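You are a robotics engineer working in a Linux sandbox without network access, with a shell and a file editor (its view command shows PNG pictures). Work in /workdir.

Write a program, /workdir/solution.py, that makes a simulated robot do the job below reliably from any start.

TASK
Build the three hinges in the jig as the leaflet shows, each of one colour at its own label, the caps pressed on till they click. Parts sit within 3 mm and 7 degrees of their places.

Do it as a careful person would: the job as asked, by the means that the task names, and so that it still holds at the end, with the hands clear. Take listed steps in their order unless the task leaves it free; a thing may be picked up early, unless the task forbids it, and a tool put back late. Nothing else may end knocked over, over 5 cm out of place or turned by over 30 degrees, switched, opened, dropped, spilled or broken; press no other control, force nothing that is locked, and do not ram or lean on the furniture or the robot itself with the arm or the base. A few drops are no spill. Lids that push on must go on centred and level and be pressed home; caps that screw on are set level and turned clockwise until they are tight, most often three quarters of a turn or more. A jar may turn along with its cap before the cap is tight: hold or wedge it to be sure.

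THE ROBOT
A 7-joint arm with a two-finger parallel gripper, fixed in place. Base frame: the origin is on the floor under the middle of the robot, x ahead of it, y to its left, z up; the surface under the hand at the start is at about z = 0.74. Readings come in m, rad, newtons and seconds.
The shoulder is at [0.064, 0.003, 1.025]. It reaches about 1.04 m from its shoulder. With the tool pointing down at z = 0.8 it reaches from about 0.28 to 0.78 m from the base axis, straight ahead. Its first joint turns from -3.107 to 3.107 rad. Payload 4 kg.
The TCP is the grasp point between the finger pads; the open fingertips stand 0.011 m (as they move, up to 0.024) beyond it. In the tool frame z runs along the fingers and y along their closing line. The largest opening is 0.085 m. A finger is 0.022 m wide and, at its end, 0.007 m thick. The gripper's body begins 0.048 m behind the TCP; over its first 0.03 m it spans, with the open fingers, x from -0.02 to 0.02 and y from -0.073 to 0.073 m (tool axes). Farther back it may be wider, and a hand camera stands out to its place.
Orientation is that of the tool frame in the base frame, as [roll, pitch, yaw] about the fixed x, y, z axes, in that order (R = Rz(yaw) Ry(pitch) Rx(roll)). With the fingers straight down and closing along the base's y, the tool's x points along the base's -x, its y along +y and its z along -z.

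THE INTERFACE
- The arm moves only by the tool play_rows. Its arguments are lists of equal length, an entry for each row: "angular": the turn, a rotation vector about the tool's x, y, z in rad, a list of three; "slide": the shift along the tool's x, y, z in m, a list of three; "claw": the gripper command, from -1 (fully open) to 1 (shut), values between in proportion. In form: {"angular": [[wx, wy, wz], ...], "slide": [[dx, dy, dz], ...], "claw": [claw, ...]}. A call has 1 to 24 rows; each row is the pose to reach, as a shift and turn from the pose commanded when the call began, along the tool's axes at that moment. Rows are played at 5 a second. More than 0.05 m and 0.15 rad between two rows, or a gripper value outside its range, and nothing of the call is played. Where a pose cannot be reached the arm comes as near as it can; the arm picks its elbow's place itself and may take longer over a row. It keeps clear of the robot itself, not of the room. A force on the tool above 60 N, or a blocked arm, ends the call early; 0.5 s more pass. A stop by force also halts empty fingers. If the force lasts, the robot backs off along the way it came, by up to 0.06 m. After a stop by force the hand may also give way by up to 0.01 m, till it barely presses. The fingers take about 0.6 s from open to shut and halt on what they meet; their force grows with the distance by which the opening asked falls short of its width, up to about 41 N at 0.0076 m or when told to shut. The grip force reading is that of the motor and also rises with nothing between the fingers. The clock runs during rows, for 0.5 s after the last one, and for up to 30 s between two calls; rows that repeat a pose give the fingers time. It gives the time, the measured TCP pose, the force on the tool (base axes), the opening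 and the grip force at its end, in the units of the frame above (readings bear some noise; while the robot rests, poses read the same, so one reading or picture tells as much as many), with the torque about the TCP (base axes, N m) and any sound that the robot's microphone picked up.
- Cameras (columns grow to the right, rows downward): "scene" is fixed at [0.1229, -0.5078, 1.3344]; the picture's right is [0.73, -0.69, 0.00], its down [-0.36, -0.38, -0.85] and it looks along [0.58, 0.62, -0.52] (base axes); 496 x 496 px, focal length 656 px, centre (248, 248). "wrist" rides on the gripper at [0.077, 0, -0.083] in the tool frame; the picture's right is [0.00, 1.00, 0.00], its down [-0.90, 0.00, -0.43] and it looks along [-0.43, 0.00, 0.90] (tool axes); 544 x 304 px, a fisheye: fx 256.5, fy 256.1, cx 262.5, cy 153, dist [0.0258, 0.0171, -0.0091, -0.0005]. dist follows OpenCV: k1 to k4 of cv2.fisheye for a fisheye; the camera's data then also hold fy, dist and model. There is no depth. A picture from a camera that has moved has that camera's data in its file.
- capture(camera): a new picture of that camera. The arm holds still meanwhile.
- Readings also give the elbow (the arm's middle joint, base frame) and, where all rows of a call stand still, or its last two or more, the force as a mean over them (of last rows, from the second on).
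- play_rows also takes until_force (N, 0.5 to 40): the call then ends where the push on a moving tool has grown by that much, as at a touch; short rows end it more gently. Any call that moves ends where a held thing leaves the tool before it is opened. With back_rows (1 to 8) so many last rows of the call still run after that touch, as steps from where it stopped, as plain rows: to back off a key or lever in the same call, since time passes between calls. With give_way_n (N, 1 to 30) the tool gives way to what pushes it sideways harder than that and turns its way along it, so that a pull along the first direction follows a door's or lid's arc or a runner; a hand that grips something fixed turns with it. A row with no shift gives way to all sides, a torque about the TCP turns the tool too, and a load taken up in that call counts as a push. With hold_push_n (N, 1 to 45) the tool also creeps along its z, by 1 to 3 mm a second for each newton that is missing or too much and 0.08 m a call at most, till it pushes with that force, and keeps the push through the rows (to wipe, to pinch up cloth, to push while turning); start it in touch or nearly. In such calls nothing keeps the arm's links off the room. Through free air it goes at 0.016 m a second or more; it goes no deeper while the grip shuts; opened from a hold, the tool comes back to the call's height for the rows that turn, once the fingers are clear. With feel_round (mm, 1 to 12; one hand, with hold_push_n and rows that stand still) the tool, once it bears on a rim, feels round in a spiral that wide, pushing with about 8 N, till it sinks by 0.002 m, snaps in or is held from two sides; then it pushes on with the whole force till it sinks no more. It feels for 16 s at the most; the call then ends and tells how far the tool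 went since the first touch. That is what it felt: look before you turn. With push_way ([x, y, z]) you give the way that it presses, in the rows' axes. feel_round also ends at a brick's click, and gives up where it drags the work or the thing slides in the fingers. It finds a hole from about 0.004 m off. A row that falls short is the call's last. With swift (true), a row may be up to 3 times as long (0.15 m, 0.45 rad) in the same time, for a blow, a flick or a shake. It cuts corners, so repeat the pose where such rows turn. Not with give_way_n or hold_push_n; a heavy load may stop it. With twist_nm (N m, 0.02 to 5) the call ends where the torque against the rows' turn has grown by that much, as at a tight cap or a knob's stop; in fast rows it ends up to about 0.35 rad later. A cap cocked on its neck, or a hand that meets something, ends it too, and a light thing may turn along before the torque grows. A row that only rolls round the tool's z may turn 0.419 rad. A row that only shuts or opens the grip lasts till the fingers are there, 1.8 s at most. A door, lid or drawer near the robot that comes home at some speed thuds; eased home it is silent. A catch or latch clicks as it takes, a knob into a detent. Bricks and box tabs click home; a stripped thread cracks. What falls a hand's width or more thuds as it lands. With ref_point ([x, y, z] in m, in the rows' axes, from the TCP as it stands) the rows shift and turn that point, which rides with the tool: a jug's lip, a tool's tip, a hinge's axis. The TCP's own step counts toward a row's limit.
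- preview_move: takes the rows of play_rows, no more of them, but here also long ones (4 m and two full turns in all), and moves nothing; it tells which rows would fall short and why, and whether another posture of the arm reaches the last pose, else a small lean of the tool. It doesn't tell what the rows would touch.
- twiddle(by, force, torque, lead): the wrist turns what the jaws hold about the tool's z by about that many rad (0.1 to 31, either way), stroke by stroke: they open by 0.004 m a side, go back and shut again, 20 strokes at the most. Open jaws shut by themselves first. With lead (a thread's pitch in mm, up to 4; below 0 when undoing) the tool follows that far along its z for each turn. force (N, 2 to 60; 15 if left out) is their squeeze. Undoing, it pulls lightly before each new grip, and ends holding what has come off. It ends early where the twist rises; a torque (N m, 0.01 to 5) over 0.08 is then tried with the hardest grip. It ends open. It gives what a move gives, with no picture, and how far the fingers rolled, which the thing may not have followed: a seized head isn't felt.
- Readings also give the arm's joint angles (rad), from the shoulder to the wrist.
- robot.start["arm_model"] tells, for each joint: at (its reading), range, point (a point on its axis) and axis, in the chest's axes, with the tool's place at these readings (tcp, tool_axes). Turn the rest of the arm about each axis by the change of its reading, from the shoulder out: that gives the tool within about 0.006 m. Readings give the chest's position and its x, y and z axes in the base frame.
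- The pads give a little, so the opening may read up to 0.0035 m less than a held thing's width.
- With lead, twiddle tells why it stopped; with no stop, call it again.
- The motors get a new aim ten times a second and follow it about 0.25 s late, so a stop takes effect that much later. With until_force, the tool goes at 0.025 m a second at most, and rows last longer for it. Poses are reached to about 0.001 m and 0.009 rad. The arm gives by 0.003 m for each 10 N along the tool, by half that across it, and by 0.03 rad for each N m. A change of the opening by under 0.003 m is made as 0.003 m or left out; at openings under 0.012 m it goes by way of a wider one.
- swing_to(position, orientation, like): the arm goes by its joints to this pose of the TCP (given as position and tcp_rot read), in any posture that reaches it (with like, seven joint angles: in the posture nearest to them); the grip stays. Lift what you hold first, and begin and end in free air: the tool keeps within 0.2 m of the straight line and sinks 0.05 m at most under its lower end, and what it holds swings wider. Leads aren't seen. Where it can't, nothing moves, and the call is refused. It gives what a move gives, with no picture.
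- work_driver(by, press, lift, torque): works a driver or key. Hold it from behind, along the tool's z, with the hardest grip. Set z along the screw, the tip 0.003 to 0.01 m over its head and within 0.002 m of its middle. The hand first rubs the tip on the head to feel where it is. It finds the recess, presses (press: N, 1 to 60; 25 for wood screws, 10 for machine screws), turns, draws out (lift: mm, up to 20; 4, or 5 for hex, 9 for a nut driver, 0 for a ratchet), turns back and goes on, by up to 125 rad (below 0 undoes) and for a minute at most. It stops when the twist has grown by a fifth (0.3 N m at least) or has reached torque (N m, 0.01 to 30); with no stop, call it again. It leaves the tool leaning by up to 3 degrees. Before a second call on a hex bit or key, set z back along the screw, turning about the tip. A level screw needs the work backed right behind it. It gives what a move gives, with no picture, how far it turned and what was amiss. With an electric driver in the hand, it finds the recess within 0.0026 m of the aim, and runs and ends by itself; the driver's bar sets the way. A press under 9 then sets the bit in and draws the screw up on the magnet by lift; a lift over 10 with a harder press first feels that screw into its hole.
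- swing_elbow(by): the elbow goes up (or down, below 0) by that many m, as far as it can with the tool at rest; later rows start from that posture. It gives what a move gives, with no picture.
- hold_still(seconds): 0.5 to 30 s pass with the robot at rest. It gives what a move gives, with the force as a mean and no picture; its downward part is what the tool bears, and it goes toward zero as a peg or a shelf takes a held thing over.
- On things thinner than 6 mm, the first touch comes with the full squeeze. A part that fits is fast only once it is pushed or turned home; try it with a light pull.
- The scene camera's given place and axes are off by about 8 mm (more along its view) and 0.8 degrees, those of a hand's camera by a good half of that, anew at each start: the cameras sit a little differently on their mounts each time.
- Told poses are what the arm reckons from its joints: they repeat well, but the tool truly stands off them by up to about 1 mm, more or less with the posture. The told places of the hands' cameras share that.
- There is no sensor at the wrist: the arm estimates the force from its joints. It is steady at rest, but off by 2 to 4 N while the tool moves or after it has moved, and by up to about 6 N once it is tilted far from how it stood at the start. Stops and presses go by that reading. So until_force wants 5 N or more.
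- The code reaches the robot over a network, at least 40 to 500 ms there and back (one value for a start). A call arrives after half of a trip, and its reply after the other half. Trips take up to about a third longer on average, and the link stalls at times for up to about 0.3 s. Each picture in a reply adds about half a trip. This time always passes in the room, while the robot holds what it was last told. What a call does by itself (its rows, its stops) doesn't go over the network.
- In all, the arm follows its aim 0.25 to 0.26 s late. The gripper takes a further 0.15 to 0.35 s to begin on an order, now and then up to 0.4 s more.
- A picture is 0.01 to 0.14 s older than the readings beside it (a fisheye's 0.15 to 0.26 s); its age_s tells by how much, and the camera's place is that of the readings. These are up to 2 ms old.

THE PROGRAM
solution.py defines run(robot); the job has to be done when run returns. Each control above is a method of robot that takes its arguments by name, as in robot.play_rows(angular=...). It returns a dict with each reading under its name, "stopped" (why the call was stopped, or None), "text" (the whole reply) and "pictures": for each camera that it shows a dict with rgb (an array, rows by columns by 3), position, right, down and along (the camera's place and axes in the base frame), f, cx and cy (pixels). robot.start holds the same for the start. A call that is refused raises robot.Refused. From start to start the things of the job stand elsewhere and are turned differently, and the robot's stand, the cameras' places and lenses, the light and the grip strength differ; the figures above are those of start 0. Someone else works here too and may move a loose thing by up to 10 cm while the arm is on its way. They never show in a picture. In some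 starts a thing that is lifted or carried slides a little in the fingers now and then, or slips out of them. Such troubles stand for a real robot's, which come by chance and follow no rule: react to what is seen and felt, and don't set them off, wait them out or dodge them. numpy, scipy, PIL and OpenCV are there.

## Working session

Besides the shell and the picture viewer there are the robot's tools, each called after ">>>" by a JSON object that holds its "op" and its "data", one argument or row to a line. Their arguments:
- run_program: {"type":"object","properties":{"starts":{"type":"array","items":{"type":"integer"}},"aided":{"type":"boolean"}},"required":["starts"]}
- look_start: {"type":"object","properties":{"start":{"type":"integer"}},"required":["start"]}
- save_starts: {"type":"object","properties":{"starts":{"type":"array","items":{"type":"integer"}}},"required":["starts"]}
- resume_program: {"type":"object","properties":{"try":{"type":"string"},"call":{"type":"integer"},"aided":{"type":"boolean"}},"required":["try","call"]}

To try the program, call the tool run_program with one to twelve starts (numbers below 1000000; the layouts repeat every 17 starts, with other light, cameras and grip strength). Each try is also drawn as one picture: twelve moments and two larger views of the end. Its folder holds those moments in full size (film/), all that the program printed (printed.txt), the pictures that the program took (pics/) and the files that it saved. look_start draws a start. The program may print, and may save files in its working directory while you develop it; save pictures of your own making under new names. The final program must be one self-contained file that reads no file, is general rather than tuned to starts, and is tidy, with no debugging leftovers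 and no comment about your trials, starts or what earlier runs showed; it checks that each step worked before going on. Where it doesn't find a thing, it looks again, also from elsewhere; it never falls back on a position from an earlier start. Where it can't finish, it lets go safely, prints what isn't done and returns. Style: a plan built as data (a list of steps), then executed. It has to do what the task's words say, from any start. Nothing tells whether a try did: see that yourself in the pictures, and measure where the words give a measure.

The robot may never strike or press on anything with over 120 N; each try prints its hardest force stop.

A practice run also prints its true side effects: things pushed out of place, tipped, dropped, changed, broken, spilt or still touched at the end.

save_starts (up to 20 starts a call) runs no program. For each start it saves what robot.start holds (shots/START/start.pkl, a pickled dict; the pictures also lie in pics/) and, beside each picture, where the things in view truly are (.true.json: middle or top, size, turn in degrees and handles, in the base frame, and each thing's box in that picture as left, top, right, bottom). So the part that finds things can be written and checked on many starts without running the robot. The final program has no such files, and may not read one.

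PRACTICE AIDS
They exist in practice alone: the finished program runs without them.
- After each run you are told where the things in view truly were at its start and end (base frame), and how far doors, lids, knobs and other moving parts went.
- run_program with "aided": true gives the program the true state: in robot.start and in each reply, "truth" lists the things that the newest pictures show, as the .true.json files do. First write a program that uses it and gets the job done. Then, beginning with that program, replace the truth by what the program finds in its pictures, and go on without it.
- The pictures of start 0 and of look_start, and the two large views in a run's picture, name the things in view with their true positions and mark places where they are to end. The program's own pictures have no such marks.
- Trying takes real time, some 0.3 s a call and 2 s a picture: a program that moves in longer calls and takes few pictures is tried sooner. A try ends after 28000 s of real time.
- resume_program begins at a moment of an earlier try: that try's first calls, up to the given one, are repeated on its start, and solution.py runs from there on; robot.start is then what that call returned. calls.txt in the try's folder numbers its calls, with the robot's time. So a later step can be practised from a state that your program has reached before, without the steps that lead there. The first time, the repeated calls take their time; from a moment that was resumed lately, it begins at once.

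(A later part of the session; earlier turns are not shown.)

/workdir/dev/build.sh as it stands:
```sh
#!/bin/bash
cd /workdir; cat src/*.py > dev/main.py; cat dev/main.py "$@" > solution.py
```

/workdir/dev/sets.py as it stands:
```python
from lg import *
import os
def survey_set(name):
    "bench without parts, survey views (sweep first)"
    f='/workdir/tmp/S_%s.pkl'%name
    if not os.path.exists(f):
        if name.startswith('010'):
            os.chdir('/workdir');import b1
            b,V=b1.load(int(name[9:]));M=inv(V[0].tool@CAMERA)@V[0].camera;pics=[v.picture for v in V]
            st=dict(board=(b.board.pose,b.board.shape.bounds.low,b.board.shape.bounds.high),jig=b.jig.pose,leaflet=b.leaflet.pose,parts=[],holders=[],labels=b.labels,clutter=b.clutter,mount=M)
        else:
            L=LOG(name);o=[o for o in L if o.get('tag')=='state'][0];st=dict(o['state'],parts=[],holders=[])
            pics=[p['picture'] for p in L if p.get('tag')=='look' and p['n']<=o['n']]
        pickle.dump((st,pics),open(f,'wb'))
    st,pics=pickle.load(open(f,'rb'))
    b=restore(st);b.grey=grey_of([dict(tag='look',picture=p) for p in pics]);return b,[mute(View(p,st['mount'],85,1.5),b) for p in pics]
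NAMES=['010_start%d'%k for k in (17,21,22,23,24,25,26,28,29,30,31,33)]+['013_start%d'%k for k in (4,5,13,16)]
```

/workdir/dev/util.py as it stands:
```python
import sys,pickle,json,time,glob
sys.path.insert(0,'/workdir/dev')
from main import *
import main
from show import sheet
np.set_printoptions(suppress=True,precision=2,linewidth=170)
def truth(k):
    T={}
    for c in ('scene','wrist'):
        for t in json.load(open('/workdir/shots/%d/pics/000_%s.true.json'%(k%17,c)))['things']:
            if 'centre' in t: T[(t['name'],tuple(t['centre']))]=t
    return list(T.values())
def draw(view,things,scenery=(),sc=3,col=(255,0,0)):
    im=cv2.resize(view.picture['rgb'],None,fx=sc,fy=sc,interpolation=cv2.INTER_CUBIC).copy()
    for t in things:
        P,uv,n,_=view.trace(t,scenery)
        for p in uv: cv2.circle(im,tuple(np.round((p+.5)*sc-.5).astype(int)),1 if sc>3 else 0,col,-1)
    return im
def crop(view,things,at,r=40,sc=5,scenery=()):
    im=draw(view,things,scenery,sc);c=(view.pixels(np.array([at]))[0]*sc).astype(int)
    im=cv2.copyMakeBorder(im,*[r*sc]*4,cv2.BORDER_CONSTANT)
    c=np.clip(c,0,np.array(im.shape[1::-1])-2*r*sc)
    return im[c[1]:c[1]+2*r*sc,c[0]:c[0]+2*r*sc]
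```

```bash
cd /workdir; cat dev/b4.py; cat dev/lg.py; cat dev/r2.py; cat dev/py
```

```text
from sets import *
for name in (sys.argv[1:] or NAMES):
    b,V=survey_set(name);t0=time.time();k=int(name[9:])
    b.find_parts(V,110);print("hints",np.round(b.hints).tolist(),[(t["name"][:6],t["centre"]) for t in truth(k) if t.get("tilt",0)>3])
    pickle.dump(b,open('/workdir/tmp/B_%s.pkl'%name,'wb'))
    T=[t for t in truth(k) if 'jig' not in t['name']];cs=np.array([t['centre'] for t in T])*1e3
    out=[]
    for p in b.parts+b.holders:
        d=norm(cs-moved(p.pose,p.own_shape.middle),axis=1);i=d.argmin();e=b.judge(p,best_views(p.middle,V,4))
        if 'holder' not in p.kind and (d[i]>3 or not is_upright(p) or T[i]['tilt']>3 or p.kind.split()[0] not in T[i]['name']): out.append('%s d%.1f %d/%d e%.2f'%(p.kind,d[i],T[i]['tilt'],math.degrees(angle_between(p.pose[:3,2],UP)),e.share))
    print(name,len(b.parts),len(b.holders),'%.0fs'%(time.time()-t0),out,[round(float(b.judge(p,best_views(p.middle,V,4)).share),2) for p in b.parts if p.kind=='cap'],flush=True)
from util import *
def LOG(run): return pickle.load(open(glob.glob('/workdir/runs/'+run+'*')[0]+'/log.pkl','rb'))
def view(o): return View(o['picture'],o['mount'] if o['mount'] is not None else np.eye(4),o['opening'],1.5)
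def steps(L,a,b):
    for o in L:
        if 'reply' in o and a<=o['n']<=b and 'position' in o['reply']:
            r=o['reply'];print(o['n'],o['call'][:4],(np.array(r['position'])*1e3).round(1),np.round(r['force'],1),np.round(np.array(r['tcp_rot'])*1e3),'w%.1f'%(r['gripper_width']*1e3),[l[:60] for l in r['text'].split('\n') if 'heard' in l or 'stopped' in l] or '')
def restore(st):
    b=Bench();bp,lo,hi=st['board'];b.board=Thing('board',bp,shape=Shape([Box(*zip(lo,hi))],spacing=20));b.jig=Thing('jig',st['jig']);b.leaflet=Thing('leaflet',st['leaflet'])
    def T(d):
        t=Thing(d['kind'],d['pose'],d['holder']);t.paint,t.hinge,t.placed=d['paint'],d['hinge'],d['placed'];return t
    b.parts=[T(d) for d in st['parts']];b.holders=[T(d) for d in st['holders']];b.swatches=st['labels'];b.grey=st.get('grey',np.array([100.,103,107]));b.clutter=st['clutter'];return b
def mute(v,b): v.mute(b.jig,b.labels);return v
def grey_of(L):
    c=np.vstack([o['picture']['rgb'][::8,::8].reshape(-1,3) for o in L if o.get('tag')=='look'][:10])+1.;bl=c[:,2]/c[:,0];return np.median(c[bl<np.percentile(bl,30)],0)
def cases(run):
    "close examinations: bench, place, views, truths"
    L=LOG(run);looks=[o for o in L if o.get('tag')=='look']
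    for o in L:
        if o.get('tag')=='recognise':
            mine=[p for p in looks if p['n']<=o['n']][-o['views']:];ns={p['n'] for p in mine}
            T={(t['name'],tuple(t['centre'])):t for p in L if 'reply' in p and p['n'] in ns for t in (p['reply'].get('truth') or []) if 'centre' in t}
            b=restore(o['state'])
            if 'grey' not in o['state']: b.grey=grey_of(L)
            yield o['n'],b,o['place'],[mute(view(p),b) for p in mine],list(T.values())
def near(T,kind,p):
    ts=[t for t in T if kind.split()[0] in t['name']]
    return min(ts,key=lambda t:norm(np.array(t['centre'])*1e3-p)) if ts else None
def searches(run):
    L=LOG(run);looks=[o for o in L if o.get('tag')=='look'];n0=[o for o in L if o.get('tag')=='state'][0]['n']
    for o in L:
        if o.get('tag')=='search' and o['sweep']==0:
            new=[p for p in looks if o['since']<p['n']<=o['n']];old=[p for p in looks if p['n']<=n0][-5-len(new):-5];M=o['state']['mount'];ns={p['n'] for p in new}
            T={(t['name'],tuple(t['centre'])):t for p in L if 'reply' in p and p['n'] in ns for t in (p['reply'].get('truth') or []) if 'centre' in t}
            b=restore(o['state'])
            yield o['n'],b,[mute(view(p),b) for p in new],[View(p['picture'],M,85,1.5) for p in old],list(T.values())
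"replays all close examinations and compares with the truth"
from z6 import *
def runs(pats): return [r.split('/')[-1] for pat in pats for r in sorted(glob.glob('/workdir/runs/'+pat+'*'))]
if __name__=='__main__':
  for run in runs(sys.argv[1:]):
    if not any('state' in o for o in LOG(run)): continue
    seen=set()
    for n,b,p,vs,T in cases(run):
        key=(len(b.parts),sum(q.placed for q in b.parts),tuple((p[:2]//20).astype(int)))
        if key in seen: continue
        seen.add(key)
        there=[(nm,c) for nm,c in lost(b,T) if norm((c-p)[:2])<45];pre=list(b.parts);t0=time.time();b.hints=[]
        b.recognise(p,vs);new=[q for q in b.parts if q not in pre]
        def d(x): return min([norm(x-c) for _,c in there] or [99])
        if there or new or b.hints: print(run[4:],n,[(nm.replace('hinge ',''),round(norm((c-p)[:2]))) for nm,c in there],'->',['%s%s d%.1f t%.0f e%.2f w%.0f'%(q.kind,'+h'*q.holder,d(moved(q.pose,q.own_shape.middle)),math.degrees(angle_between(q.pose[:3,2],UP)),*b.judge(q,vs)) for q in new],['hint d%.0f'%d(h) for h in b.hints],'%.0fs'%(time.time()-t0),flush=True)
#!/bin/bash
PYTHONPATH=/workdir/dev:$PYTHONPATH exec python "$@"
```

```bash
cd /workdir; cat dev/sets.py; sed -i 's/^    b,V=survey_set(name);t0/    b,V=survey_set(name);[v.mute(b.jig,b.labels) for v in V];t0/' dev/b4.py; bash dev/build.sh; cd dev; timeout 560 ./py b4.py 2>&1 | cut -c1-330
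```

```text
from lg import *
import os
def survey_set(name):
    "bench without parts, survey views (sweep first)"
    f='/workdir/tmp/S_%s.pkl'%name
    if not os.path.exists(f):
        if name.startswith('010'):
            os.chdir('/workdir');import b1
            b,V=b1.load(int(name[9:]));M=inv(V[0].tool@CAMERA)@V[0].camera;pics=[v.picture for v in V]
            st=dict(board=(b.board.pose,b.board.shape.bounds.low,b.board.shape.bounds.high),jig=b.jig.pose,leaflet=b.leaflet.pose,parts=[],holders=[],labels=b.labels,clutter=b.clutter,mount=M)
        else:
            L=LOG(name);o=[o for o in L if o.get('tag')=='state'][0];st=dict(o['state'],parts=[],holders=[])
            pics=[p['picture'] for p in L if p.get('tag')=='look' and p['n']<=o['n']]
        pickle.dump((st,pics),open(f,'wb'))
    st,pics=pickle.load(open(f,'rb'))
    b=restore(st);b.grey=grey_of([dict(tag='look',picture=p) for p in pics]);return b,[mute(View(p,st['mount'],85,1.5),b) for p in pics]
NAMES=['010_start%d'%k for k in (17,21,22,23,24,25,26,28,29,30,31,33)]+['013_start%d'%k for k in (4,5,13,16)]
hints [[591.0, -95.0, 759.0]] [('hinge ', [0.591, -0.095, 0.759])]
010_start17 14 1 39s [] [1.01, 0.5]
hints [[304.0, -858.0, 747.0], [179.0, -696.0, 759.0], [191.0, -644.0, 759.0], [323.0, -834.0, 747.0]] [('round ', [0.305, -0.859, 0.746]), ('hinge ', [0.179, -0.697, 0.759])]
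010_start21 13 1 42s [] [0.98, 0.51]
hints [[325.0, 444.0, 746.0], [695.0, 262.0, 759.0], [584.0, 321.0, 761.0], [873.0, 274.0, 768.0], [644.0, 263.0, 759.0]] [('square', [0.325, 0.443, 0.746]), ('hinge ', [0.696, 0.261, 0.759])]
010_start22 11 1 41s ['round leaf d1.8 0/0 e0.57'] [0.44]
hints [[782.0, -240.0, 746.0], [539.0, -86.0, 762.0], [539.0, -129.0, 762.0], [680.0, -274.0, 762.0]] [('round ', [0.783, -0.241, 0.746])]
010_start23 12 0 42s [] [0.75]
hints [[498.0, 258.0, 746.0], [585.0, -212.0, 759.0], [590.0, -170.0, 759.0], [589.0, -129.0, 762.0]] [('square', [0.499, 0.258, 0.746]), ('hinge ', [0.585, -0.212, 0.759])]
010_start24 12 1 42s [] [0.89]
hints [] []
010_start25 15 0 38s [] [0.98, 0.75, 0.45]
hints [] []
010_start26 15 0 43s [] [0.95, 0.69, 0.39]
hints [] []
010_start28 15 0 39s [] [0.98, 0.8, 0.44]
hints [[711.0, 267.0, 768.0]] []
010_start29 14 0 39s [] [0.88, 0.57, 0.28]
hints [[521.0, 178.0, 768.0], [521.0, -390.0, 758.0], [521.0, 142.0, 768.0]] [('square', [0.508, 0.159, 0.765])]
010_start30 14 0 41s [] [1.0, 0.76, 0.55]
hints [[612.0, -262.0, 759.0], [592.0, -221.0, 759.0], [591.0, -179.0, 762.0], [903.0, 204.0, 749.0]] [('hinge ', [0.611, -0.262, 0.759])]
010_start31 13 1 41s [] [0.89]
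hints [[466.0, 261.0, 757.0], [563.0, -206.0, 760.0], [541.0, -170.0, 760.0]] [('square', [0.466, 0.26, 0.752]), ('hinge ', [0.563, -0.207, 0.759])]
010_start33 13 1 43s [] [0.96, 0.43]
hints [[304.0, -859.0, 747.0], [178.0, -697.0, 759.0], [323.0, -834.0, 747.0], [191.0, -644.0, 759.0]] [('round ', [0.305, -0.859, 0.746]), ('hinge ', [0.179, -0.697, 0.759])]
013_start4 13 1 42s [] [1.01, 0.51]
```

```bash
cd /workdir; bash dev/build.sh dev/debug.py; rm -rf tmp/src_018; cp -r src tmp/src_018; python -c "import solution"
```

```text
(no output)
```

>>> {"op": "run_program", "data": {
  "starts": [100,101,102,106,107,108,109,115],
  "aided": true
}}

```text
start 100: the program ran to its end; ended at 1938 s after 902 calls; force stops 0; side effects: none; picture: runs/018_start100/film.png
truly, at the start (base frame, m): hinge jig middle [0.64, 0.08, 0.761], turned -90.0 degrees; square hinge leaf middle [0.605, 0.372, 0.768], turned -31.0 degrees; hinge pin middle [0.54, 0.24, 0.776], turned -90.0 degrees; bearing washer middle [0.54, 0.108, 0.761], turned -90.0 degrees; round hinge leaf middle [0.687, -0.232, 0.768], turned -171.0 degrees; square hinge leaf middle [0.438, 0.291, 0.746], turned 89.0 degrees; hinge pin middle [0.54, 0.198, 0.776], turned -90.0 degrees; bearing washer middle [0.54, 0.06, 0.761], turned -90.0 degrees; round hinge leaf middle [0.583, -0.162, 0.768], turned 115.0 degrees; square hinge leaf middle [0.724, 0.307, 0.768], turned -118.0 degrees; hinge pin middle [0.54, 0.156, 0.776], turned -90.0 degrees; bearing washer middle [0.54, 0.012, 0.761], turned -90.0 degrees; round hinge leaf middle [0.479, -0.247, 0.768], turned 152.0 degrees; hinge cap middle [0.54, -0.079, 0.762], turned -90.0 degrees; hinge cap middle [0.54, -0.122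, 0.762], turned -90.0 degrees; hinge cap middle [0.54, -0.036, 0.762], turned -90.0 degrees
truly, at the end (base frame, m): hinge jig middle [0.64, 0.08, 0.761], turned -90.0 degrees; square hinge leaf middle [0.646, 0.167, 0.778], turned -91.0 degrees; hinge pin middle [0.647, 0.185, 0.8], turned -136.0 degrees; round hinge leaf middle [0.687, -0.232, 0.768], turned -171.0 degrees; square hinge leaf middle [0.646, 0.067, 0.778], turned -91.0 degrees; hinge pin middle [0.422, 0.448, 0.744], turned 59.0 degrees; bearing washer middle [0.54, 0.06, 0.761], turned -90.0 degrees; round hinge leaf middle [0.583, -0.162, 0.768], turned 115.0 degrees; square hinge leaf middle [0.646, -0.033, 0.778], turned -90.0 degrees; hinge pin middle [0.453, 0.233, 0.744], turned 12.0 degrees; bearing washer middle [0.54, 0.012, 0.761], turned -90.0 degrees; round hinge leaf middle [0.479, -0.247, 0.768], turned 152.0 degrees; hinge cap middle [0.54, -0.079, 0.762], turned -90.0 degrees; hinge cap middle [0.54, -0.122, 0.762], turned -90.0 degrees; hinge cap middle [0.54, -0.036, 0.762], turned -90.0 degrees; hinge kit board middle [0.61, 0.08, 0.753], turned -90.0 degrees
left for later: the square leaf slipped out of the hand
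put the square leaf on hinge 2: the square leaf slipped out of the hand
put the square leaf on hinge 2: the square leaf is not where it should be
put the pin on hinge 1: the pin is not where it should be
put the pin on hinge 1: the pin is not where it should be
put the pin on hinge 1: the pin slipped out of the hand
put the pin on hinge 1: the pin is not where it should be
put the pin on hinge 1: the pin slipped out of the hand
put the pin on hinge 1: the pin is not where it should be
put the pin on hinge 1: the pin is not where it should be
put the pin on hinge 1: the pin slipped out of the hand
put the pin on hinge 1: the pin slipped out of the hand
put the pin on hinge 1: the pin is not where it should be
Not done: put the pin on hinge 1; put the pin on hinge 2; put the pin on hinge 3; put the washer on hinge 1; put the washer on hinge 2; put the washer on hinge 3; put the round leaf on hinge 1; put the round leaf on hinge 2; put the round leaf on hinge 3; put the cap on hinge 1; put the cap on hinge 2; put the cap on hinge 3; take the hand away

start 101: the program ran to its end; ended at 2206 s after 1045 calls; force stops 0; side effects: none; picture: runs/018_start101/film.png
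truly, at the start (base frame, m): hinge jig middle [0.668, 0.006, 0.761], turned -70.0 degrees; square hinge leaf middle [0.576, 0.259, 0.768], turned 109.0 degrees; hinge pin middle [0.54, 0.19, 0.776], turned -90.0 degrees; bearing washer middle [0.54, 0.058, 0.761], turned -90.0 degrees; round hinge leaf middle [0.692, -0.23, 0.768], turned 82.0 degrees; square hinge leaf middle [0.466, 0.26, 0.752], turned 19.0 degrees; hinge pin middle [0.54, 0.148, 0.776], turned -90.0 degrees; bearing washer middle [0.54, 0.01, 0.761], turned -90.0 degrees; round hinge leaf middle [0.661, -0.332, 0.768], turned 165.0 degrees; square hinge leaf middle [0.691, 0.277, 0.768], turned -11.0 degrees; hinge pin middle [0.54, 0.106, 0.776], turned -90.0 degrees; bearing washer middle [0.54, -0.038, 0.761], turned -90.0 degrees; round hinge leaf middle [0.501, -0.267, 0.768], turned 113.0 degrees; hinge cap middle [0.54, -0.129, 0.762], turned -90.0 degrees; hinge cap middle [0.563, -0.207, 0.759], turned 19.0 degrees; hinge cap middle [0.54, -0.086, 0.762], turned -90.0 degrees
truly, at the end (base frame, m): hinge jig middle [0.668, 0.006, 0.761], turned -70.0 degrees; square hinge leaf middle [0.643, 0.09, 0.778], turned -70.0 degrees; hinge pin middle [0.637, 0.107, 0.8], turned -145.0 degrees; bearing washer middle [0.54, 0.058, 0.761], turned -90.0 degrees; round hinge leaf middle [0.692, -0.23, 0.768], turned 82.0 degrees; square hinge leaf middle [0.678, -0.004, 0.778], turned -69.0 degrees; hinge pin middle [0.422, 0.396, 0.744], turned 60.0 degrees; bearing washer middle [0.54, 0.01, 0.761], turned -90.0 degrees; round hinge leaf middle [0.661, -0.332, 0.768], turned 165.0 degrees; square hinge leaf middle [0.713, -0.098, 0.778], turned -70.0 degrees; hinge pin middle [0.353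, 0.247, 0.744], turned -41.0 degrees; bearing washer middle [0.54, -0.038, 0.761], turned -90.0 degrees; round hinge leaf middle [0.501, -0.267, 0.768], turned 113.0 degrees; hinge cap middle [0.54, -0.129, 0.762], turned -90.0 degrees; hinge cap middle [0.54, -0.172, 0.762], turned -112.0 degrees; hinge cap middle [0.54, -0.086, 0.762], turned -90.0 degrees
put the square leaf on hinge 2: the square leaf is not where it should be
put the pin on hinge 1: the pin is not where it should be
put the pin on hinge 1: the pin is not where it should be
put the pin on hinge 1: the pin slipped out of the hand
put the pin on hinge 1: the pin is not where it should be
put the pin on hinge 1: the pin slipped out of the hand
put the pin on hinge 1: the pin is not where it should be
put the pin on hinge 1: the pin does not go in
put the pin on hinge 1: the pin slipped out of the hand
put the pin on hinge 1: the pin is not where it should be
put the pin on hinge 1: the fingers did not get hold of the pin
Not done: put the pin on hinge 1; put the pin on hinge 2; put the pin on hinge 3; put the washer on hinge 1; put the washer on hinge 2; put the washer on hinge 3; put the round leaf on hinge 1; put the round leaf on hinge 2; put the round leaf on hinge 3; put the cap on hinge 1; put the cap on hinge 2; put the cap on hinge 3; take the hand away

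start 102: the program ran to its end; ended at 3094 s after 1557 calls; force stops 0; side effects: none; picture: runs/018_start102/film.png
truly, at the start (base frame, m): hinge jig middle [0.69, 0.13, 0.761], turned -90.0 degrees; square hinge leaf middle [0.654, 0.352, 0.768], turned 174.0 degrees; hinge pin middle [0.59, 0.29, 0.776], turned -90.0 degrees; bearing washer middle [0.59, 0.158, 0.761], turned -90.0 degrees; round hinge leaf middle [0.717, -0.12, 0.768], turned -180.0 degrees; square hinge leaf middle [0.548, 0.316, 0.768], turned 83.0 degrees; hinge pin middle [0.59, 0.248, 0.776], turned -90.0 degrees; bearing washer middle [0.59, 0.11, 0.761], turned -90.0 degrees; round hinge leaf middle [0.645, -0.226, 0.768], turned 80.0 degrees; square hinge leaf middle [0.737, 0.391, 0.768], turned -162.0 degrees; hinge pin middle [0.59, 0.206, 0.776], turned -90.0 degrees; bearing washer middle [0.59, 0.062, 0.761], turned -90.0 degrees; round hinge leaf middle [0.573, -0.23, 0.768], turned -84.0 degrees; hinge cap middle [0.59, -0.029, 0.762], turned -90.0 degrees; hinge cap middle [0.591, -0.095, 0.759], turned 4.0 degrees; hinge cap middle [0.59, 0.014, 0.762], turned -90.0 degrees
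truly, at the end (base frame, m): hinge jig middle [0.69, 0.13, 0.761], turned -90.0 degrees; square hinge leaf middle [0.696, 0.217, 0.778], turned -90.0 degrees; hinge pin middle [0.437, 0.39, 0.744], turned 30.0 degrees; bearing washer middle [0.59, 0.158, 0.761], turned -90.0 degrees; round hinge leaf middle [0.718, -0.12, 0.768], turned -180.0 degrees; square hinge leaf middle [0.696, 0.116, 0.778], turned -90.0 degrees; hinge pin middle [0.697, 0.235, 0.8], turned -135.0 degrees; bearing washer middle [0.59, 0.11, 0.761], turned -90.0 degrees; round hinge leaf middle [0.645, -0.226, 0.768], turned 80.0 degrees; square hinge leaf middle [0.696, 0.017, 0.778], turned -91.0 degrees; hinge pin middle [0.437, 0.204, 0.744], turned 150.0 degrees; bearing washer middle [0.59, 0.062, 0.761], turned -90.0 degrees; round hinge leaf middle [0.573, -0.23, 0.768], turned -84.0 degrees; hinge cap middle [0.59, -0.029, 0.762], turned -90.0 degrees; hinge cap middle [0.589, -0.072, 0.762], turned -100.0 degrees; hinge cap middle [0.59, 0.014, 0.762], turned -90.0 degrees
put the pin on hinge 1: the pin is not where it should be
put the pin on hinge 1: the pin is not where it should be
put the pin on hinge 1: the pin is not where it should be
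put the pin on hinge 1: the pin is not where it should be
put the pin on hinge 1: the pin is not where it should be
put the pin on hinge 1: the pin is not where it should be
put the pin on hinge 1: the pin is not where it should be
put the pin on hinge 1: the pin does not go in
put the pin on hinge 1: the pin is not where it should be
put the pin on hinge 1: the pin is not where it should be
Not done: put the pin on hinge 1; put the pin on hinge 2; put the pin on hinge 3; put the washer on hinge 1; put the washer on hinge 2; put the washer on hinge 3; put the round leaf on hinge 1; put the round leaf on hinge 2; put the round leaf on hinge 3; put the cap on hinge 1; put the cap on hinge 2; put the cap on hinge 3; take the hand away

start 106: the program ran to its end; ended at 1766 s after 790 calls; force stops 0; side effects: none; picture: runs/018_start106/film.png
truly, at the start (base frame, m): hinge jig middle [0.369, -0.621, 0.761], turned -120.0 degrees; square hinge leaf middle [0.541, -0.356, 0.768], turned 164.0 degrees; hinge pin middle [0.446, -0.389, 0.776], turned -135.0 degrees; bearing washer middle [0.352, -0.482, 0.761], turned -135.0 degrees; round hinge leaf middle [0.305, -0.859, 0.746], turned -128.0 degrees; square hinge leaf middle [0.476, -0.31, 0.768], turned -3.0 degrees; hinge pin middle [0.416, -0.419, 0.776], turned -135.0 degrees; bearing washer middle [0.318, -0.516, 0.761], turned -135.0 degrees; round hinge leaf middle [0.14, -0.784, 0.768], turned -135.0 degrees; square hinge leaf middle [0.634, -0.377, 0.768], turned 133.0 degrees; hinge pin middle [0.386, -0.448, 0.776], turned -135.0 degrees; bearing washer middle [0.284, -0.55, 0.761], turned -135.0 degrees; round hinge leaf middle [0.098, -0.662, 0.768], turned 71.0 degrees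; hinge cap middle [0.22, -0.614, 0.762], turned -135.0 degrees; hinge cap middle [0.179, -0.697, 0.759], turned -130.0 degrees; hinge cap middle [0.25, -0.584, 0.762], turned -135.0 degrees
truly, at the end (base frame, m): hinge jig middle [0.369, -0.621, 0.761], turned -120.0 degrees; square hinge leaf middle [0.419, -0.548, 0.778], turned -120.0 degrees; hinge pin middle [0.446, -0.389, 0.776], turned 38.0 degrees; bearing washer middle [0.352, -0.482, 0.761], turned -135.0 degrees; round hinge leaf middle [0.494, -0.122, 0.758], turned 119.0 degrees; square hinge leaf middle [0.368, -0.635, 0.778], turned -120.0 degrees; hinge pin middle [0.428, -0.533, 0.8], turned -91.0 degrees; bearing washer middle [0.318, -0.516, 0.761], turned -135.0 degrees; round hinge leaf middle [0.14, -0.784, 0.768], turned -135.0 degrees; square hinge leaf middle [0.317, -0.722, 0.778], turned -120.0 degrees; hinge pin middle [0.416, -0.419, 0.776], turned -38.0 degrees; bearing washer middle [0.284, -0.55, 0.761], turned -135.0 degrees; round hinge leaf middle [0.098, -0.662, 0.768], turned 71.0 degrees; hinge cap middle [0.22, -0.614, 0.762], turned -135.0 degrees; hinge cap middle [0.179, -0.697, 0.759], turned -130.0 degrees; hinge cap middle [0.25, -0.584, 0.762], turned -135.0 degrees
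left for later: the hand finds no way to take the cap
put the pin on hinge 1: the pin is not where it should be
put the pin on hinge 1: the pin is not where it should be
put the pin on hinge 1: the pin is not where it should be
put the pin on hinge 1: the fingers did not get hold of the pin
put the pin on hinge 1: the pin slipped out of the hand
put the pin on hinge 1: the pin is not where it should be
put the pin on hinge 1: the hand finds no way to take the pin
put the pin on hinge 1: the hand finds no way to take the pin
put the pin on hinge 1: the pin is not where it should be
put the pin on hinge 1: the hand finds no way to take the pin
Not done: put the pin on hinge 1; put the pin on hinge 2; put the pin on hinge 3; put the washer on hinge 1; put the washer on hinge 2; put the washer on hinge 3; put the round leaf on hinge 1; put the round leaf on hinge 2; put the round leaf on hinge 3; put the cap on hinge 1; put the cap on hinge 2; put the cap on hinge 3; take the hand away

start 107: the program ran to its end; ended at 1113 s after 595 calls; force stops 0; side effects: none; picture: runs/018_start107/film.png
truly, at the start (base frame, m): hinge jig middle [0.556, 0.465, 0.761], turned 145.0 degrees; square hinge leaf middle [0.369, 0.641, 0.768], turned -86.0 degrees; hinge pin middle [0.389, 0.516, 0.776], turned -45.0 degrees; bearing washer middle [0.482, 0.423, 0.761], turned -45.0 degrees; round hinge leaf middle [0.872, 0.273, 0.768], turned 67.0 degrees; square hinge leaf middle [0.325, 0.443, 0.746], turned -63.0 degrees; hinge pin middle [0.418, 0.487, 0.776], turned -45.0 degrees; bearing washer middle [0.516, 0.389, 0.761], turned -45.0 degrees; round hinge leaf middle [0.779, 0.273, 0.768], turned 118.0 degrees; square hinge leaf middle [0.419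, 0.688, 0.768], turned 53.0 degrees; hinge pin middle [0.448, 0.457, 0.776], turned -45.0 degrees; bearing washer middle [0.55, 0.355, 0.761], turned -45.0 degrees; round hinge leaf middle [0.703, 0.112, 0.768], turned -31.0 degrees; hinge cap middle [0.614, 0.291, 0.762], turned -45.0 degrees; hinge cap middle [0.696, 0.261, 0.759], turned -42.0 degrees; hinge cap middle [0.584, 0.321, 0.762], turned -45.0 degrees
truly, at the end (base frame, m): hinge jig middle [0.556, 0.466, 0.761], turned 145.0 degrees; square hinge leaf middle [0.624, 0.411, 0.778], turned 146.0 degrees; bearing washer middle [0.475, 0.514, 0.798], turned -34.0 degrees; round hinge leaf middle [0.652, 0.392, 0.819], turned -34.0 degrees; square hinge leaf middle [0.542, 0.468, 0.778], turned 146.0 degrees; bearing washer middle [0.557, 0.458, 0.798], turned -49.0 degrees; round hinge leaf middle [0.57, 0.449, 0.819], turned -34.0 degrees; square hinge leaf middle [0.459, 0.525, 0.778], turned 146.0 degrees; bearing washer middle [0.639, 0.401, 0.798], turned -21.0 degrees; round hinge leaf middle [0.488, 0.506, 0.819], turned -34.0 degrees; hinge cap middle [0.64, 0.401, 0.842], turned 11.0 degrees; hinge cap middle [0.557, 0.458, 0.842], turned -57.0 degrees; hinge cap middle [0.475, 0.514, 0.842], turned -19.0 degrees; hinge kit board middle [0.551, 0.453, 0.753], turned -45.0 degrees
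The three hinges are built.

start 108: the program ran to its end; ended at 2465 s after 1135 calls; force stops 0; side effects: none; picture: runs/018_start108/film.png
truly, at the start (base frame, m): hinge jig middle [0.64, 0.03, 0.761], turned -90.0 degrees; square hinge leaf middle [0.601, 0.311, 0.768], turned 157.0 degrees; hinge pin middle [0.54, 0.19, 0.776], turned -90.0 degrees; bearing washer middle [0.54, 0.058, 0.761], turned -90.0 degrees; round hinge leaf middle [0.783, -0.241, 0.746], turned 93.0 degrees; square hinge leaf middle [0.514, 0.313, 0.768], turned -6.0 degrees; hinge pin middle [0.54, 0.148, 0.776], turned -90.0 degrees; bearing washer middle [0.54, 0.01, 0.761], turned -90.0 degrees; round hinge leaf middle [0.66, -0.3, 0.768], turned -139.0 degrees; square hinge leaf middle [0.708, 0.254, 0.768], turned 35.0 degrees; hinge pin middle [0.54, 0.106, 0.776], turned -90.0 degrees; bearing washer middle [0.54, -0.038, 0.761], turned -90.0 degrees; round hinge leaf middle [0.519, -0.319, 0.768], turned -106.0 degrees; hinge cap middle [0.54, -0.129, 0.762], turned -90.0 degrees; hinge cap middle [0.54, -0.172, 0.762], turned -90.0 degrees; hinge cap middle [0.54, -0.086, 0.762], turned -90.0 degrees
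truly, at the end (base frame, m): hinge jig middle [0.64, 0.03, 0.761], turned -90.0 degrees; square hinge leaf middle [0.646, 0.116, 0.778], turned -90.0 degrees; hinge pin middle [0.393, 0.311, 0.744], turned -90.0 degrees; bearing washer middle [0.54, 0.058, 0.761], turned -90.0 degrees; round hinge leaf middle [0.786, -0.229, 0.746], turned 92.0 degrees; square hinge leaf middle [0.646, 0.017, 0.778], turned -89.0 degrees; hinge pin middle [0.521, 0.16, 0.754], turned -48.0 degrees; bearing washer middle [0.54, 0.01, 0.761], turned -90.0 degrees; round hinge leaf middle [0.66, -0.3, 0.768], turned -139.0 degrees; square hinge leaf middle [0.646, -0.083, 0.778], turned -90.0 degrees; hinge pin middle [0.646, 0.134, 0.8], turned -136.0 degrees; bearing washer middle [0.54, -0.038, 0.761], turned -90.0 degrees; round hinge leaf middle [0.519, -0.319, 0.768], turned -106.0 degrees; hinge cap middle [0.54, -0.129, 0.762], turned -90.0 degrees; hinge cap middle [0.54, -0.172, 0.762], turned -90.0 degrees; hinge cap middle [0.54, -0.086, 0.762], turned -90.0 degrees
left for later: the fingers did not get hold of the round leaf
put the pin on hinge 1: the pin is not where it should be
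put the pin on hinge 1: the pin is not where it should be
put the pin on hinge 1: the pin is not where it should be
put the pin on hinge 1: the pin is not where it should be
put the pin on hinge 1: the pin is not where it should be
put the pin on hinge 1: the fingers did not get hold of the pin
put the pin on hinge 1: the pin is not where it should be
put the pin on hinge 1: the pin slipped out of the hand
put the pin on hinge 1: the pin is not where it should be
put the pin on hinge 1: the fingers did not get hold of the pin
Not done: put the pin on hinge 1; put the pin on hinge 2; put the pin on hinge 3; put the washer on hinge 1; put the washer on hinge 2; put the washer on hinge 3; put the round leaf on hinge 1; put the round leaf on hinge 2; put the round leaf on hinge 3; put the cap on hinge 1; put the cap on hinge 2; put the cap on hinge 3; take the hand away

start 109: the program ran to its end; ended at 3104 s after 1364 calls; force stops 0; side effects: none; picture: runs/018_start109/film.png
truly, at the start (base frame, m): hinge jig middle [0.69, 0.03, 0.761], turned -90.0 degrees; square hinge leaf middle [0.656, 0.311, 0.768], turned 169.0 degrees; hinge pin middle [0.59, 0.19, 0.776], turned -90.0 degrees; bearing washer middle [0.59, 0.058, 0.761], turned -90.0 degrees; round hinge leaf middle [0.79, -0.243, 0.768], turned 35.0 degrees; square hinge leaf middle [0.499, 0.258, 0.746], turned -90.0 degrees; hinge pin middle [0.59, 0.148, 0.776], turned -90.0 degrees; bearing washer middle [0.59, 0.01, 0.761], turned -90.0 degrees; round hinge leaf middle [0.646, -0.314, 0.768], turned 172.0 degrees; square hinge leaf middle [0.79, 0.27, 0.768], turned 0.0 degrees; hinge pin middle [0.59, 0.106, 0.776], turned -90.0 degrees; bearing washer middle [0.59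, -0.038, 0.761], turned -90.0 degrees; round hinge leaf middle [0.556, -0.306, 0.768], turned -86.0 degrees; hinge cap middle [0.59, -0.129, 0.762], turned -90.0 degrees; hinge cap middle [0.585, -0.212, 0.759], turned -178.0 degrees; hinge cap middle [0.59, -0.086, 0.762], turned -90.0 degrees
truly, at the end (base frame, m): hinge jig middle [0.69, 0.03, 0.761], turned -90.0 degrees; square hinge leaf middle [0.696, 0.117, 0.778], turned -90.0 degrees; hinge pin middle [0.697, 0.135, 0.8], turned -135.0 degrees; bearing washer middle [0.59, 0.058, 0.761], turned -90.0 degrees; round hinge leaf middle [0.79, -0.243, 0.768], turned 35.0 degrees; hinge pin middle [0.471, 0.105, 0.744], turned 31.0 degrees; bearing washer middle [0.59, 0.01, 0.761], turned -90.0 degrees; round hinge leaf middle [0.646, -0.314, 0.768], turned 172.0 degrees; square hinge leaf middle [0.696, -0.083, 0.778], turned -90.0 degrees; hinge pin middle [0.457, -0.085, 0.744], turned -149.0 degrees; bearing washer middle [0.59, -0.038, 0.761], turned -90.0 degrees; round hinge leaf middle [0.556, -0.306, 0.768], turned -86.0 degrees; hinge cap middle [0.59, -0.129, 0.762], turned -90.0 degrees; hinge cap middle [0.59, -0.173, 0.762], turned -115.0 degrees; hinge cap middle [0.59, -0.086, 0.762], turned -90.0 degrees; hinge kit board middle [0.66, 0.03, 0.753], turned -90.0 degrees
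put the pin on hinge 1: the pin is not where it should be
put the pin on hinge 1: the pin is not where it should be
put the pin on hinge 1: the pin is not where it should be
put the pin on hinge 1: the pin is not where it should be
put the pin on hinge 1: the pin is not where it should be
put the pin on hinge 1: the pin is not where it should be
put the pin on hinge 1: the pin slipped out of the hand
put the pin on hinge 1: the pin is not where it should be
put the pin on hinge 1: the pin is not where it should be
put the pin on hinge 1: the pin slipped out of the hand
Not done: put the pin on hinge 1; put the pin on hinge 2; put the pin on hinge 3; put the washer on hinge 1; put the washer on hinge 2; put the washer on hinge 3; put the round leaf on hinge 1; put the round leaf on hinge 2; put the round leaf on hinge 3; put the cap on hinge 1; put the cap on hinge 2; put the cap on hinge 3; take the hand away

start 115: the program ran to its end; ended at 3958 s after 2174 calls; force stops 0; side effects: none; picture: runs/018_start115/film.png
truly, at the start (base frame, m): hinge jig middle [0.69, -0.07, 0.761], turned -90.0 degrees; square hinge leaf middle [0.673, 0.204, 0.768], turned -28.0 degrees; hinge pin middle [0.59, 0.09, 0.776], turned -90.0 degrees; bearing washer middle [0.59, -0.042, 0.761], turned -90.0 degrees; round hinge leaf middle [0.785, -0.365, 0.768], turned 72.0 degrees; square hinge leaf middle [0.508, 0.159, 0.765], turned -178.0 degrees; hinge pin middle [0.59, 0.048, 0.776], turned -90.0 degrees; bearing washer middle [0.59, -0.09, 0.761], turned -90.0 degrees; round hinge leaf middle [0.708, -0.412, 0.768], turned 21.0 degrees; square hinge leaf middle [0.764, 0.221, 0.768], turned 130.0 degrees; hinge pin middle [0.59, 0.006, 0.776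], turned -90.0 degrees; bearing washer middle [0.59, -0.138, 0.761], turned -90.0 degrees; round hinge leaf middle [0.563, -0.406, 0.768], turned -112.0 degrees; hinge cap middle [0.59, -0.229, 0.762], turned -90.0 degrees; hinge cap middle [0.59, -0.272, 0.762], turned -90.0 degrees; hinge cap middle [0.59, -0.186, 0.762], turned -90.0 degrees
truly, at the end (base frame, m): hinge jig middle [0.692, -0.07, 0.761], turned -90.0 degrees; square hinge leaf middle [0.698, 0.017, 0.778], turned -90.0 degrees; hinge pin middle [0.7, 0.035, 0.801], turned -149.0 degrees; bearing washer middle [0.591, -0.042, 0.761], turned -90.0 degrees; round hinge leaf middle [0.786, -0.365, 0.768], turned 72.0 degrees; square hinge leaf middle [0.698, -0.083, 0.778], turned -90.0 degrees; hinge pin middle [0.468, 0.325, 0.744], turned 134.0 degrees; bearing washer middle [0.591, -0.09, 0.761], turned -90.0 degrees; round hinge leaf middle [0.709, -0.412, 0.768], turned 21.0 degrees; square hinge leaf middle [0.698, -0.183, 0.778], turned -90.0 degrees; hinge pin middle [0.471, -0.263, 0.744], turned -118.0 degrees; bearing washer middle [0.591, -0.138, 0.761], turned -90.0 degrees; round hinge leaf middle [0.564, -0.406, 0.768], turned -112.0 degrees; hinge cap middle [0.591, -0.229, 0.762], turned -90.0 degrees; hinge cap middle [0.591, -0.272, 0.762], turned -90.0 degrees; hinge cap middle [0.591, -0.186, 0.762], turned -90.0 degrees
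put the pin on hinge 1: the pin is not where it should be
put the pin on hinge 1: the pin is not where it should be
put the pin on hinge 1: the pin is not where it should be
put the pin on hinge 1: the pin is not where it should be
put the pin on hinge 1: the pin is not where it should be
put the pin on hinge 1: the pin is not where it should be
put the pin on hinge 1: the pin is not where it should be
put the pin on hinge 1: the pin does not go in
put the pin on hinge 1: the pin does not go in
put the pin on hinge 1: the pin does not go in
Not done: put the pin on hinge 1; put the pin on hinge 2; put the pin on hinge 3; put the washer on hinge 1; put the washer on hinge 2; put the washer on hinge 3; put the round leaf on hinge 1; put the round leaf on hinge 2; put the round leaf on hinge 3; put the cap on hinge 1; put the cap on hinge 2; put the cap on hinge 3; take the hand away
```

```bash
cd /workdir; for s in 102 108 115; do echo "--- $s"; grep -n -A22 "===== pin 0" runs/018_start$s/trace.txt | head -26 | cut -c1-200; done; echo; grep -A50 "===== pin 0" runs/018_start107/trace.txt | grep seat
```

```text
--- 102
35:[163] ===== pin 0
36-[163] plan c0.4 g0.4 w8 r640 p0 h60 -> r735 p0 h15 square leaf
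37-[167] locate [-0.08  0.07  0.  ] e0.67 off [-0.  -0.9  1.2] tilt 0/0
38-[173] picked w 8.0 grip change [-0.93  0.    0.31  0.    0.    0.  ]
39-[176] in hand foot [-0.76 -0.37 -0.03] turn [ 8.12 -2.59  0.02] e0.60 off [-0.4 -0.2  0.5] tilt 0/1
40-[176] host shift [-0.02 -0.43  0.  ] goal [696.4  234.81 826.43]
41-[181] lowered: foot off [-0.4   0.2   0.17] force [-0.4  0.5  1.8] w 8.0
42-[185] TROUBLE in is_seated the pin is not where it should be
43-[185] TROUBLE in carry the pin is not where it should be
44-[185] TROUBLE in mount_part the pin is not where it should be
45:[187] ===== pin 0
46-[202] recognise [696. 234. 785.] 9s ['pin e0.59 off [ 0.5 -1.   1.4] tilt 0/0']
47-[202] plan c12.2 g1.7 w8 r656 p49 h-60 -> r518 p-41 h-0 None
48-[210] locate [0.11 0.46 0.  ] e0.64 off [0.  0.  1.2] tilt 0/0
49-[216] picked w 8.0 grip change [-0.21  0.    0.66  0.   -0.    0.  ]
50-[222] in hand foot [ 0.12 -0.28 -0.03] turn [ 0.51 -1.31  5.36] e0.32 off [ 1.2 -0.6  0.6] tilt 90/90
51-[222] host shift [0. 0. 0.] goal [442.83 268.48 766.39]
52-[227] lowered: foot off [-0.08  0.11 -0.69] force [-1.1  0.8  0.8] w 8.0
53-[247] recognise [423. 268. 753.] 16s ['pin e0.62 off [0.4 0.1 0.9] tilt 90/89']
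54-[247] plan c12.2 g1.7 w8 r629 p49 h120 -> r482 p-41 h-0 None
55-[252] locate [ 0.21 -0.48  0.  ] e0.67 off [ 0.5 -1.4  1.2] tilt 0/0
56-[258] picked w 8.0 grip change [ 0.13  0.    0.46  0.   -0.    0.  ]
57-[264] in hand foot [-1.16  0.14 -2.46] turn [ -1.72 -51.6   -8.39] e0.39 off [ 0.9 -0.6  2. ] tilt 90/93
58-[264] host shift [0. 0. 0.] goal [ 461.67 -131.72  765.51]
59-[269] lowered: foot off [-0.   -0.31  0.66] force [-1.   0.8  2.7] w 8.0
60-[289] recognise [ 443. -132.  753.] 8s ['pin e0.52 off [ 0.6 -0.5  0.7] tilt 90/91']
--- 108
35:[172] ===== pin 0
36-[172] plan c0.4 g0.4 w8 r550 p0 h60 -> r659 p0 h15 square leaf
37-[177] locate [-0.24  0.28 -0.  ] e0.65 off [-0.7 -0.1  2.4] tilt 0/0
38-[183] picked w 8.1 grip change [-0.02  0.    0.04  0.    0.    0.  ]
39-[186] in hand foot [ 0.11 -0.44 -0.  ] turn [ 2.02  0.15 -0.08] e0.44 off [-1.1  0.4  2.6] tilt 0/0
40-[186] host shift [ 0.17 -0.21  0.  ] goal [646.07 134.23 828.26]
41-[191] lowered: foot off [0.07 0.2  0.14] force [-1.2  0.9  3.5] w 8.1
42-[195] TROUBLE in is_seated the pin is not where it should be
43-[195] TROUBLE in carry the pin is not where it should be
44-[195] TROUBLE in mount_part the pin is not where it should be
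45:[197] ===== pin 0
46-[214] recognise [645. 135. 786.] 16s ['pin e0.52 off [-0.4  0.2  2.3] tilt 0/0']
47-[214] plan c12.3 g1.7 w8 r580 p49 h-90 -> r516 p-41 h-0 None
48-[222] locate [1.02 1.47 0.  ] e0.63 off [0.3 1.9 2.4] tilt 0/0
49-[228] picked w 8.1 grip change [-0.29  0.   -0.57  0.   -0.    0.  ]
50-[233] in hand foot [-0.41  0.75 -1.09] turn [ -5.59 -22.9  -22.32] e0.33 off [ 0.2 -0.1  1.6] tilt 90/91
51-[233] host shift [0. 0. 0.] goal [412.82 309.91 767.98]
52-[238] lowered: foot off [-0.07 -0.14 -0.17] force [0.4 0.5 2.4] w 8.1
53-[259] recognise [393. 310. 754.] 9s ['pin e0.56 off [-0.9  0.6  1.8] tilt 90/90']
54-[259] plan c12.2 g1.7 w8 r566 p49 h-90 -> r454 p-41 h30 None
55-[265] locate [0.73 1.67 0.  ] e0.63 off [0.4 1.3 2.4] tilt 0/0
56-[271] picked w 8.1 grip change [-0.56 -0.    0.3   0.   -0.   -0.  ]
57-[275] in hand foot [-0.49 -0.05 -1.38] turn [ -0.51 -24.14  -4.69] e0.47 off [1.3 0.5 2.3] tilt 90/91
58-[275] host shift [0. 0. 0.] goal [412.82 186.03 767.25]
59-[280] lowered: foot off [ 0.5   0.36 -0.17] force [2.7 1.6 2.7] w 8.1
60-[301] recognise [396. 177. 754.] 12s ['pin e0.53 off [-0.1  0.5  3.2] tilt 90/86']
--- 115
36:[185] ===== pin 0
37-[185] plan c0.4 g0.4 w8 r595 p-0 h60 -> r695 p0 h0 square leaf
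38-[190] locate [0.26 0.13 0.  ] e0.67 off [-1.2 -0.2  1.2] tilt 0/0
39-[196] picked w 8.1 grip change [ 0.08  0.   -0.14  0.    0.    0.  ]
40-[199] in hand foot [-0.15  0.4  -0.01] turn [-0.21 -1.33 -0.15] e0.57 off [-1.5 -0.4  0.6] tilt 0/0
41-[199] host shift [0.28 0.58 0.  ] goal [695.78  35.47 827.39]
42-[204] lowered: foot off [ 0.2  -0.28 -0.19] force [-1.5  0.4  1.8] w 8.1
43-[208] TROUBLE in is_seated the pin is not where it should be
44-[208] TROUBLE in carry the pin is not where it should be
45-[208] TROUBLE in mount_part the pin is not where it should be
46:[210] ===== pin 0
47-[226] recognise [695.  35. 785.] 5s ['pin e0.42 off [-1.  -0.7  1.2] tilt 0/1']
48-[226] plan c12.2 g1.7 w8 r598 p49 h-105 -> r509 p-41 h-60 None
49-[234] locate [0.3  0.74 0.  ] e0.66 off [-0.9  0.7  1.2] tilt 0/0
50-[240] picked w 8.1 grip change [ 0.46  0.    0.03  0.   -0.    0.  ]
51-[245] in hand foot [ 0.23 -0.19 -0.01] turn [ 0.28 -0.81  0.96] e0.23 off [-0.6  0.3  0.8] tilt 90/90
52-[245] host shift [0. 0. 0.] goal [ 447.37 -244.51  766.22]
53-[250] lowered: foot off [-0.03 -0.26  0.17] force [ 1.3 -1.   4. ] w 8.1
54-[272] recognise [ 437. -227.  753.] 5s ['pin e0.60 off [-0.5  0.5  0.6] tilt 90/90']
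55-[272] plan c12.2 g1.7 w8 r595 p49 h-105 -> r514 p-41 h30 None
56-[280] locate [0.04 0.64 0.  ] e0.66 off [-1.1  0.6  1.2] tilt 0/0
57-[286] picked w 8.1 grip change [-0.09  0.    0.55  0.   -0.    0.  ]
58-[289] in hand foot [0.17 0.17 0.  ] turn [-0.24  0.08 -0.11] e0.47 off [-0.7 -0.3  1.1] tilt 90/90
59-[289] host shift [0. 0. 0.] goal [510.35 -66.6  765.77]
60-[294] lowered: foot off [0.49 0.45 0.2 ] force [-2.9  1.6  5.6] w 8.1
61-[316] recognise [493. -77. 753.] 9s ['pin e0.64 off [-0.6  0.9  1.3] tilt 90/88']

[301] seat True [-0.04  0.   -0.   -0.23 -2.98 -0.01] e0.44 off [-0.3 -0.9  0.6] tilt 0/0
[323] seat True [-0.04  0.08 -0.   -3.37 -5.05  0.06] e0.50 off [-0.8 -0.5  0.6] tilt 0/0
[345] seat True [-0.08  0.08 -0.   -6.18 -7.87  0.09] e0.33 off [-1.  -1.3  0.6] tilt 0/1
[367] seat True [-0.21 -0.11  0.    2.12 -3.23  0.02] e0.52 off [-0.1 -0.5  0.6] tilt 0/0
[389] seat True [ 0.23 -0.19  0.    2.47  2.63 -0.03] e0.54 off [-0.1 -0.3  0.6] tilt 0/0
[411] seat True [ 0.23  0.35  0.   -2.07  6.8  -0.01] e0.68 off [ 0.2 -0.5  0.6] tilt 0/0
```

```bash
cd /workdir; for s in 100 101 106 108 109; do echo "--- $s"; grep -B5 "TROUBLE in \(pick\|lower_into\|aim_at\|measure_grip\) .*\(slipped\|get hold\)" runs/018_start$s/trace.txt | grep -v "=====\|TROUBLE in \(carry\|mount\)" | cut -c1-130 | grep "plan\|picked\|TROUBLE\|locate"; done
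```

```text
--- 100
[66] plan c10.4 g2.7 w54 r519 p0 h-1 -> r542 p0 h-60 None
[70] locate [-0.07  0.03 -0.  ] e0.68 off [ 1.1 -0.2  0.7] tilt 90/90
[77] TROUBLE in pick the square leaf slipped out of the hand
[120] plan c10.4 g2.7 w54 r521 p0 h-2 -> r542 p0 h-60 None
[126] locate [ 0.1  -0.02 -0.  ] e0.67 off [0.5 0.  0.8] tilt 90/90
[132] picked w 53.1 grip change [-0.1   0.   -0.69  0.   -0.    0.  ]
[135] TROUBLE in lower_into the square leaf slipped out of the hand
[395] plan c3.2 g1.7 w8 r620 p50 h151 -> r573 p-41 h75 pin holder
[400] locate [-0.34 -0.22  0.  ] e0.59 off [-0.3  0.6  0.6] tilt 90/91
[406] picked w 8.0 grip change [-0.13  0.    0.14  0.   -0.    0.  ]
[409] TROUBLE in lower_into the pin slipped out of the hand
[612] locate [0.47 0.36 0.  ] e0.67 off [1.6 0.  0.6] tilt 90/89
[618] picked w 8.0 grip change [-0.64  0.   -0.44  0.   -0.    0.  ]
[630] TROUBLE in lower_into the pin slipped out of the hand
[804] plan c2.6 g1.2 w8 r620 p48 h150 -> r600 p-41 h90 pin holder
[808] locate [-0.35  0.78  0.  ] e0.74 off [1.1 0.  1.3] tilt 90/88
[814] picked w 8.0 grip change [-0.3   0.   -0.01  0.   -0.    0.  ]
[816] TROUBLE in lower_into the pin slipped out of the hand
[860] plan c12.3 g1.7 w8 r569 p49 h120 -> r565 p-41 h120 None
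[864] locate [0.07 0.15 0.  ] e0.60 off [ 1.1 -0.6  0.9] tilt 0/1
[870] picked w 8.0 grip change [-0.27  0.    0.    0.   -0.    0.  ]
[873] TROUBLE in lower_into the pin slipped out of the hand
--- 101
[442] plan c3.2 g1.7 w8 r587 p42 h-60 -> r566 p-49 h90 pin holder
[448] locate [-0.73  0.06 -0.  ] e0.73 off [0.  0.2 0.8] tilt 90/91
[455] TROUBLE in pick the pin slipped out of the hand
[648] plan c12.3 g1.7 w8 r580 p49 h-90 -> r536 p-41 h90 None
[652] locate [0.04 0.1  0.  ] e0.63 off [-0.7  0.1  0.9] tilt 0/0
[658] picked w 8.1 grip change [ 0.23  0.   -1.11  0.   -0.    0.  ]
[661] TROUBLE in lower_into the pin slipped out of the hand
[909] plan c12.3 g1.7 w8 r580 p49 h-90 -> r536 p-41 h90 None
[913] locate [ 0.07 -0.12  0.  ] e0.63 off [0.3 0.  0.9] tilt 0/0
[919] picked w 8.1 grip change [ 0.34  0.    0.64  0.   -0.    0.  ]
[922] TROUBLE in lower_into the pin slipped out of the hand
[1034] plan c3.3 g1.7 w8 r537 p-34 h48 -> r575 p57 h-75 pin holder
[1038] locate [-0.46  0.06 -0.  ] e0.41 off [-0.2 -0.6  0.9] tilt 90/92
[1043] TROUBLE in pick the fingers did not get hold of the pin
--- 106
[544] plan c3.1 g1.7 w8 r491 p-41 h-120 -> r599 p49 h-150 pin holder
[549] locate [-0.   -0.25  0.  ] e0.67 off [0.3 0.3 0.4] tilt 90/90
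[554] TROUBLE in pick the fingers did not get hold of the pin
[647] locate [ 0.92 -1.53  0.  ] e0.73 off [0.1 0.6 2.6] tilt 90/86
[653] picked w 7.6 grip change [ 2.57 -0.    0.08  0.    0.   -0.  ]
[663] TROUBLE in lower_into the pin slipped out of the hand
--- 108
[70] plan c13.1 g3.2 w48 r814 p-33 h-178 -> r499 p-33 h-30 None
[76] locate [-0.49  0.08 -0.  ] e0.74 off [-2.1  0.9  2.1] tilt 90/90
[81] TROUBLE in pick the fingers did not get hold of the round leaf
[762] plan c2.3 g0.8 w8 r542 p-42 h-0 -> r579 p49 h-90 pin holder
[766] locate [ 0.88 -2.3  -0.  ] e0.31 off [ 0.9 -0.6  7.1] tilt 90/91
[771] TROUBLE in pick the fingers did not get hold of the pin
[999] TROUBLE in lower_into the pin slipped out of the hand
[1126] plan c7.4 g1.2 w8 r533 p1 h42 -> r503 p0 h-150 None
[1130] locate [-0.15 -0.02  0.  ] e0.44 off [-1.2  0.7  2.2] tilt 90/91
[1133] TROUBLE in pick the fingers did not get hold of the pin
--- 109
[1011] plan c3.2 g1.7 w8 r489 p-48 h120 -> r626 p41 h-90 pin holder
[1015] locate [-0.76  0.82  0.  ] e0.44 off [-1.9  1.5  0.9] tilt 90/89
[1022] TROUBLE in pick the pin slipped out of the hand
[1346] plan c3.1 g1.7 w8 r502 p-40 h-60 -> r613 p49 h-90 pin holder
[1353] locate [-0.24 -0.75  0.  ] e0.64 off [-0.2 -0.1  0.4] tilt 90/90
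[1359] picked w 8.1 grip change [ 0.27 -0.   -0.35  0.   -0.   -0.  ]
[1362] TROUBLE in lower_into the pin slipped out of the hand
```

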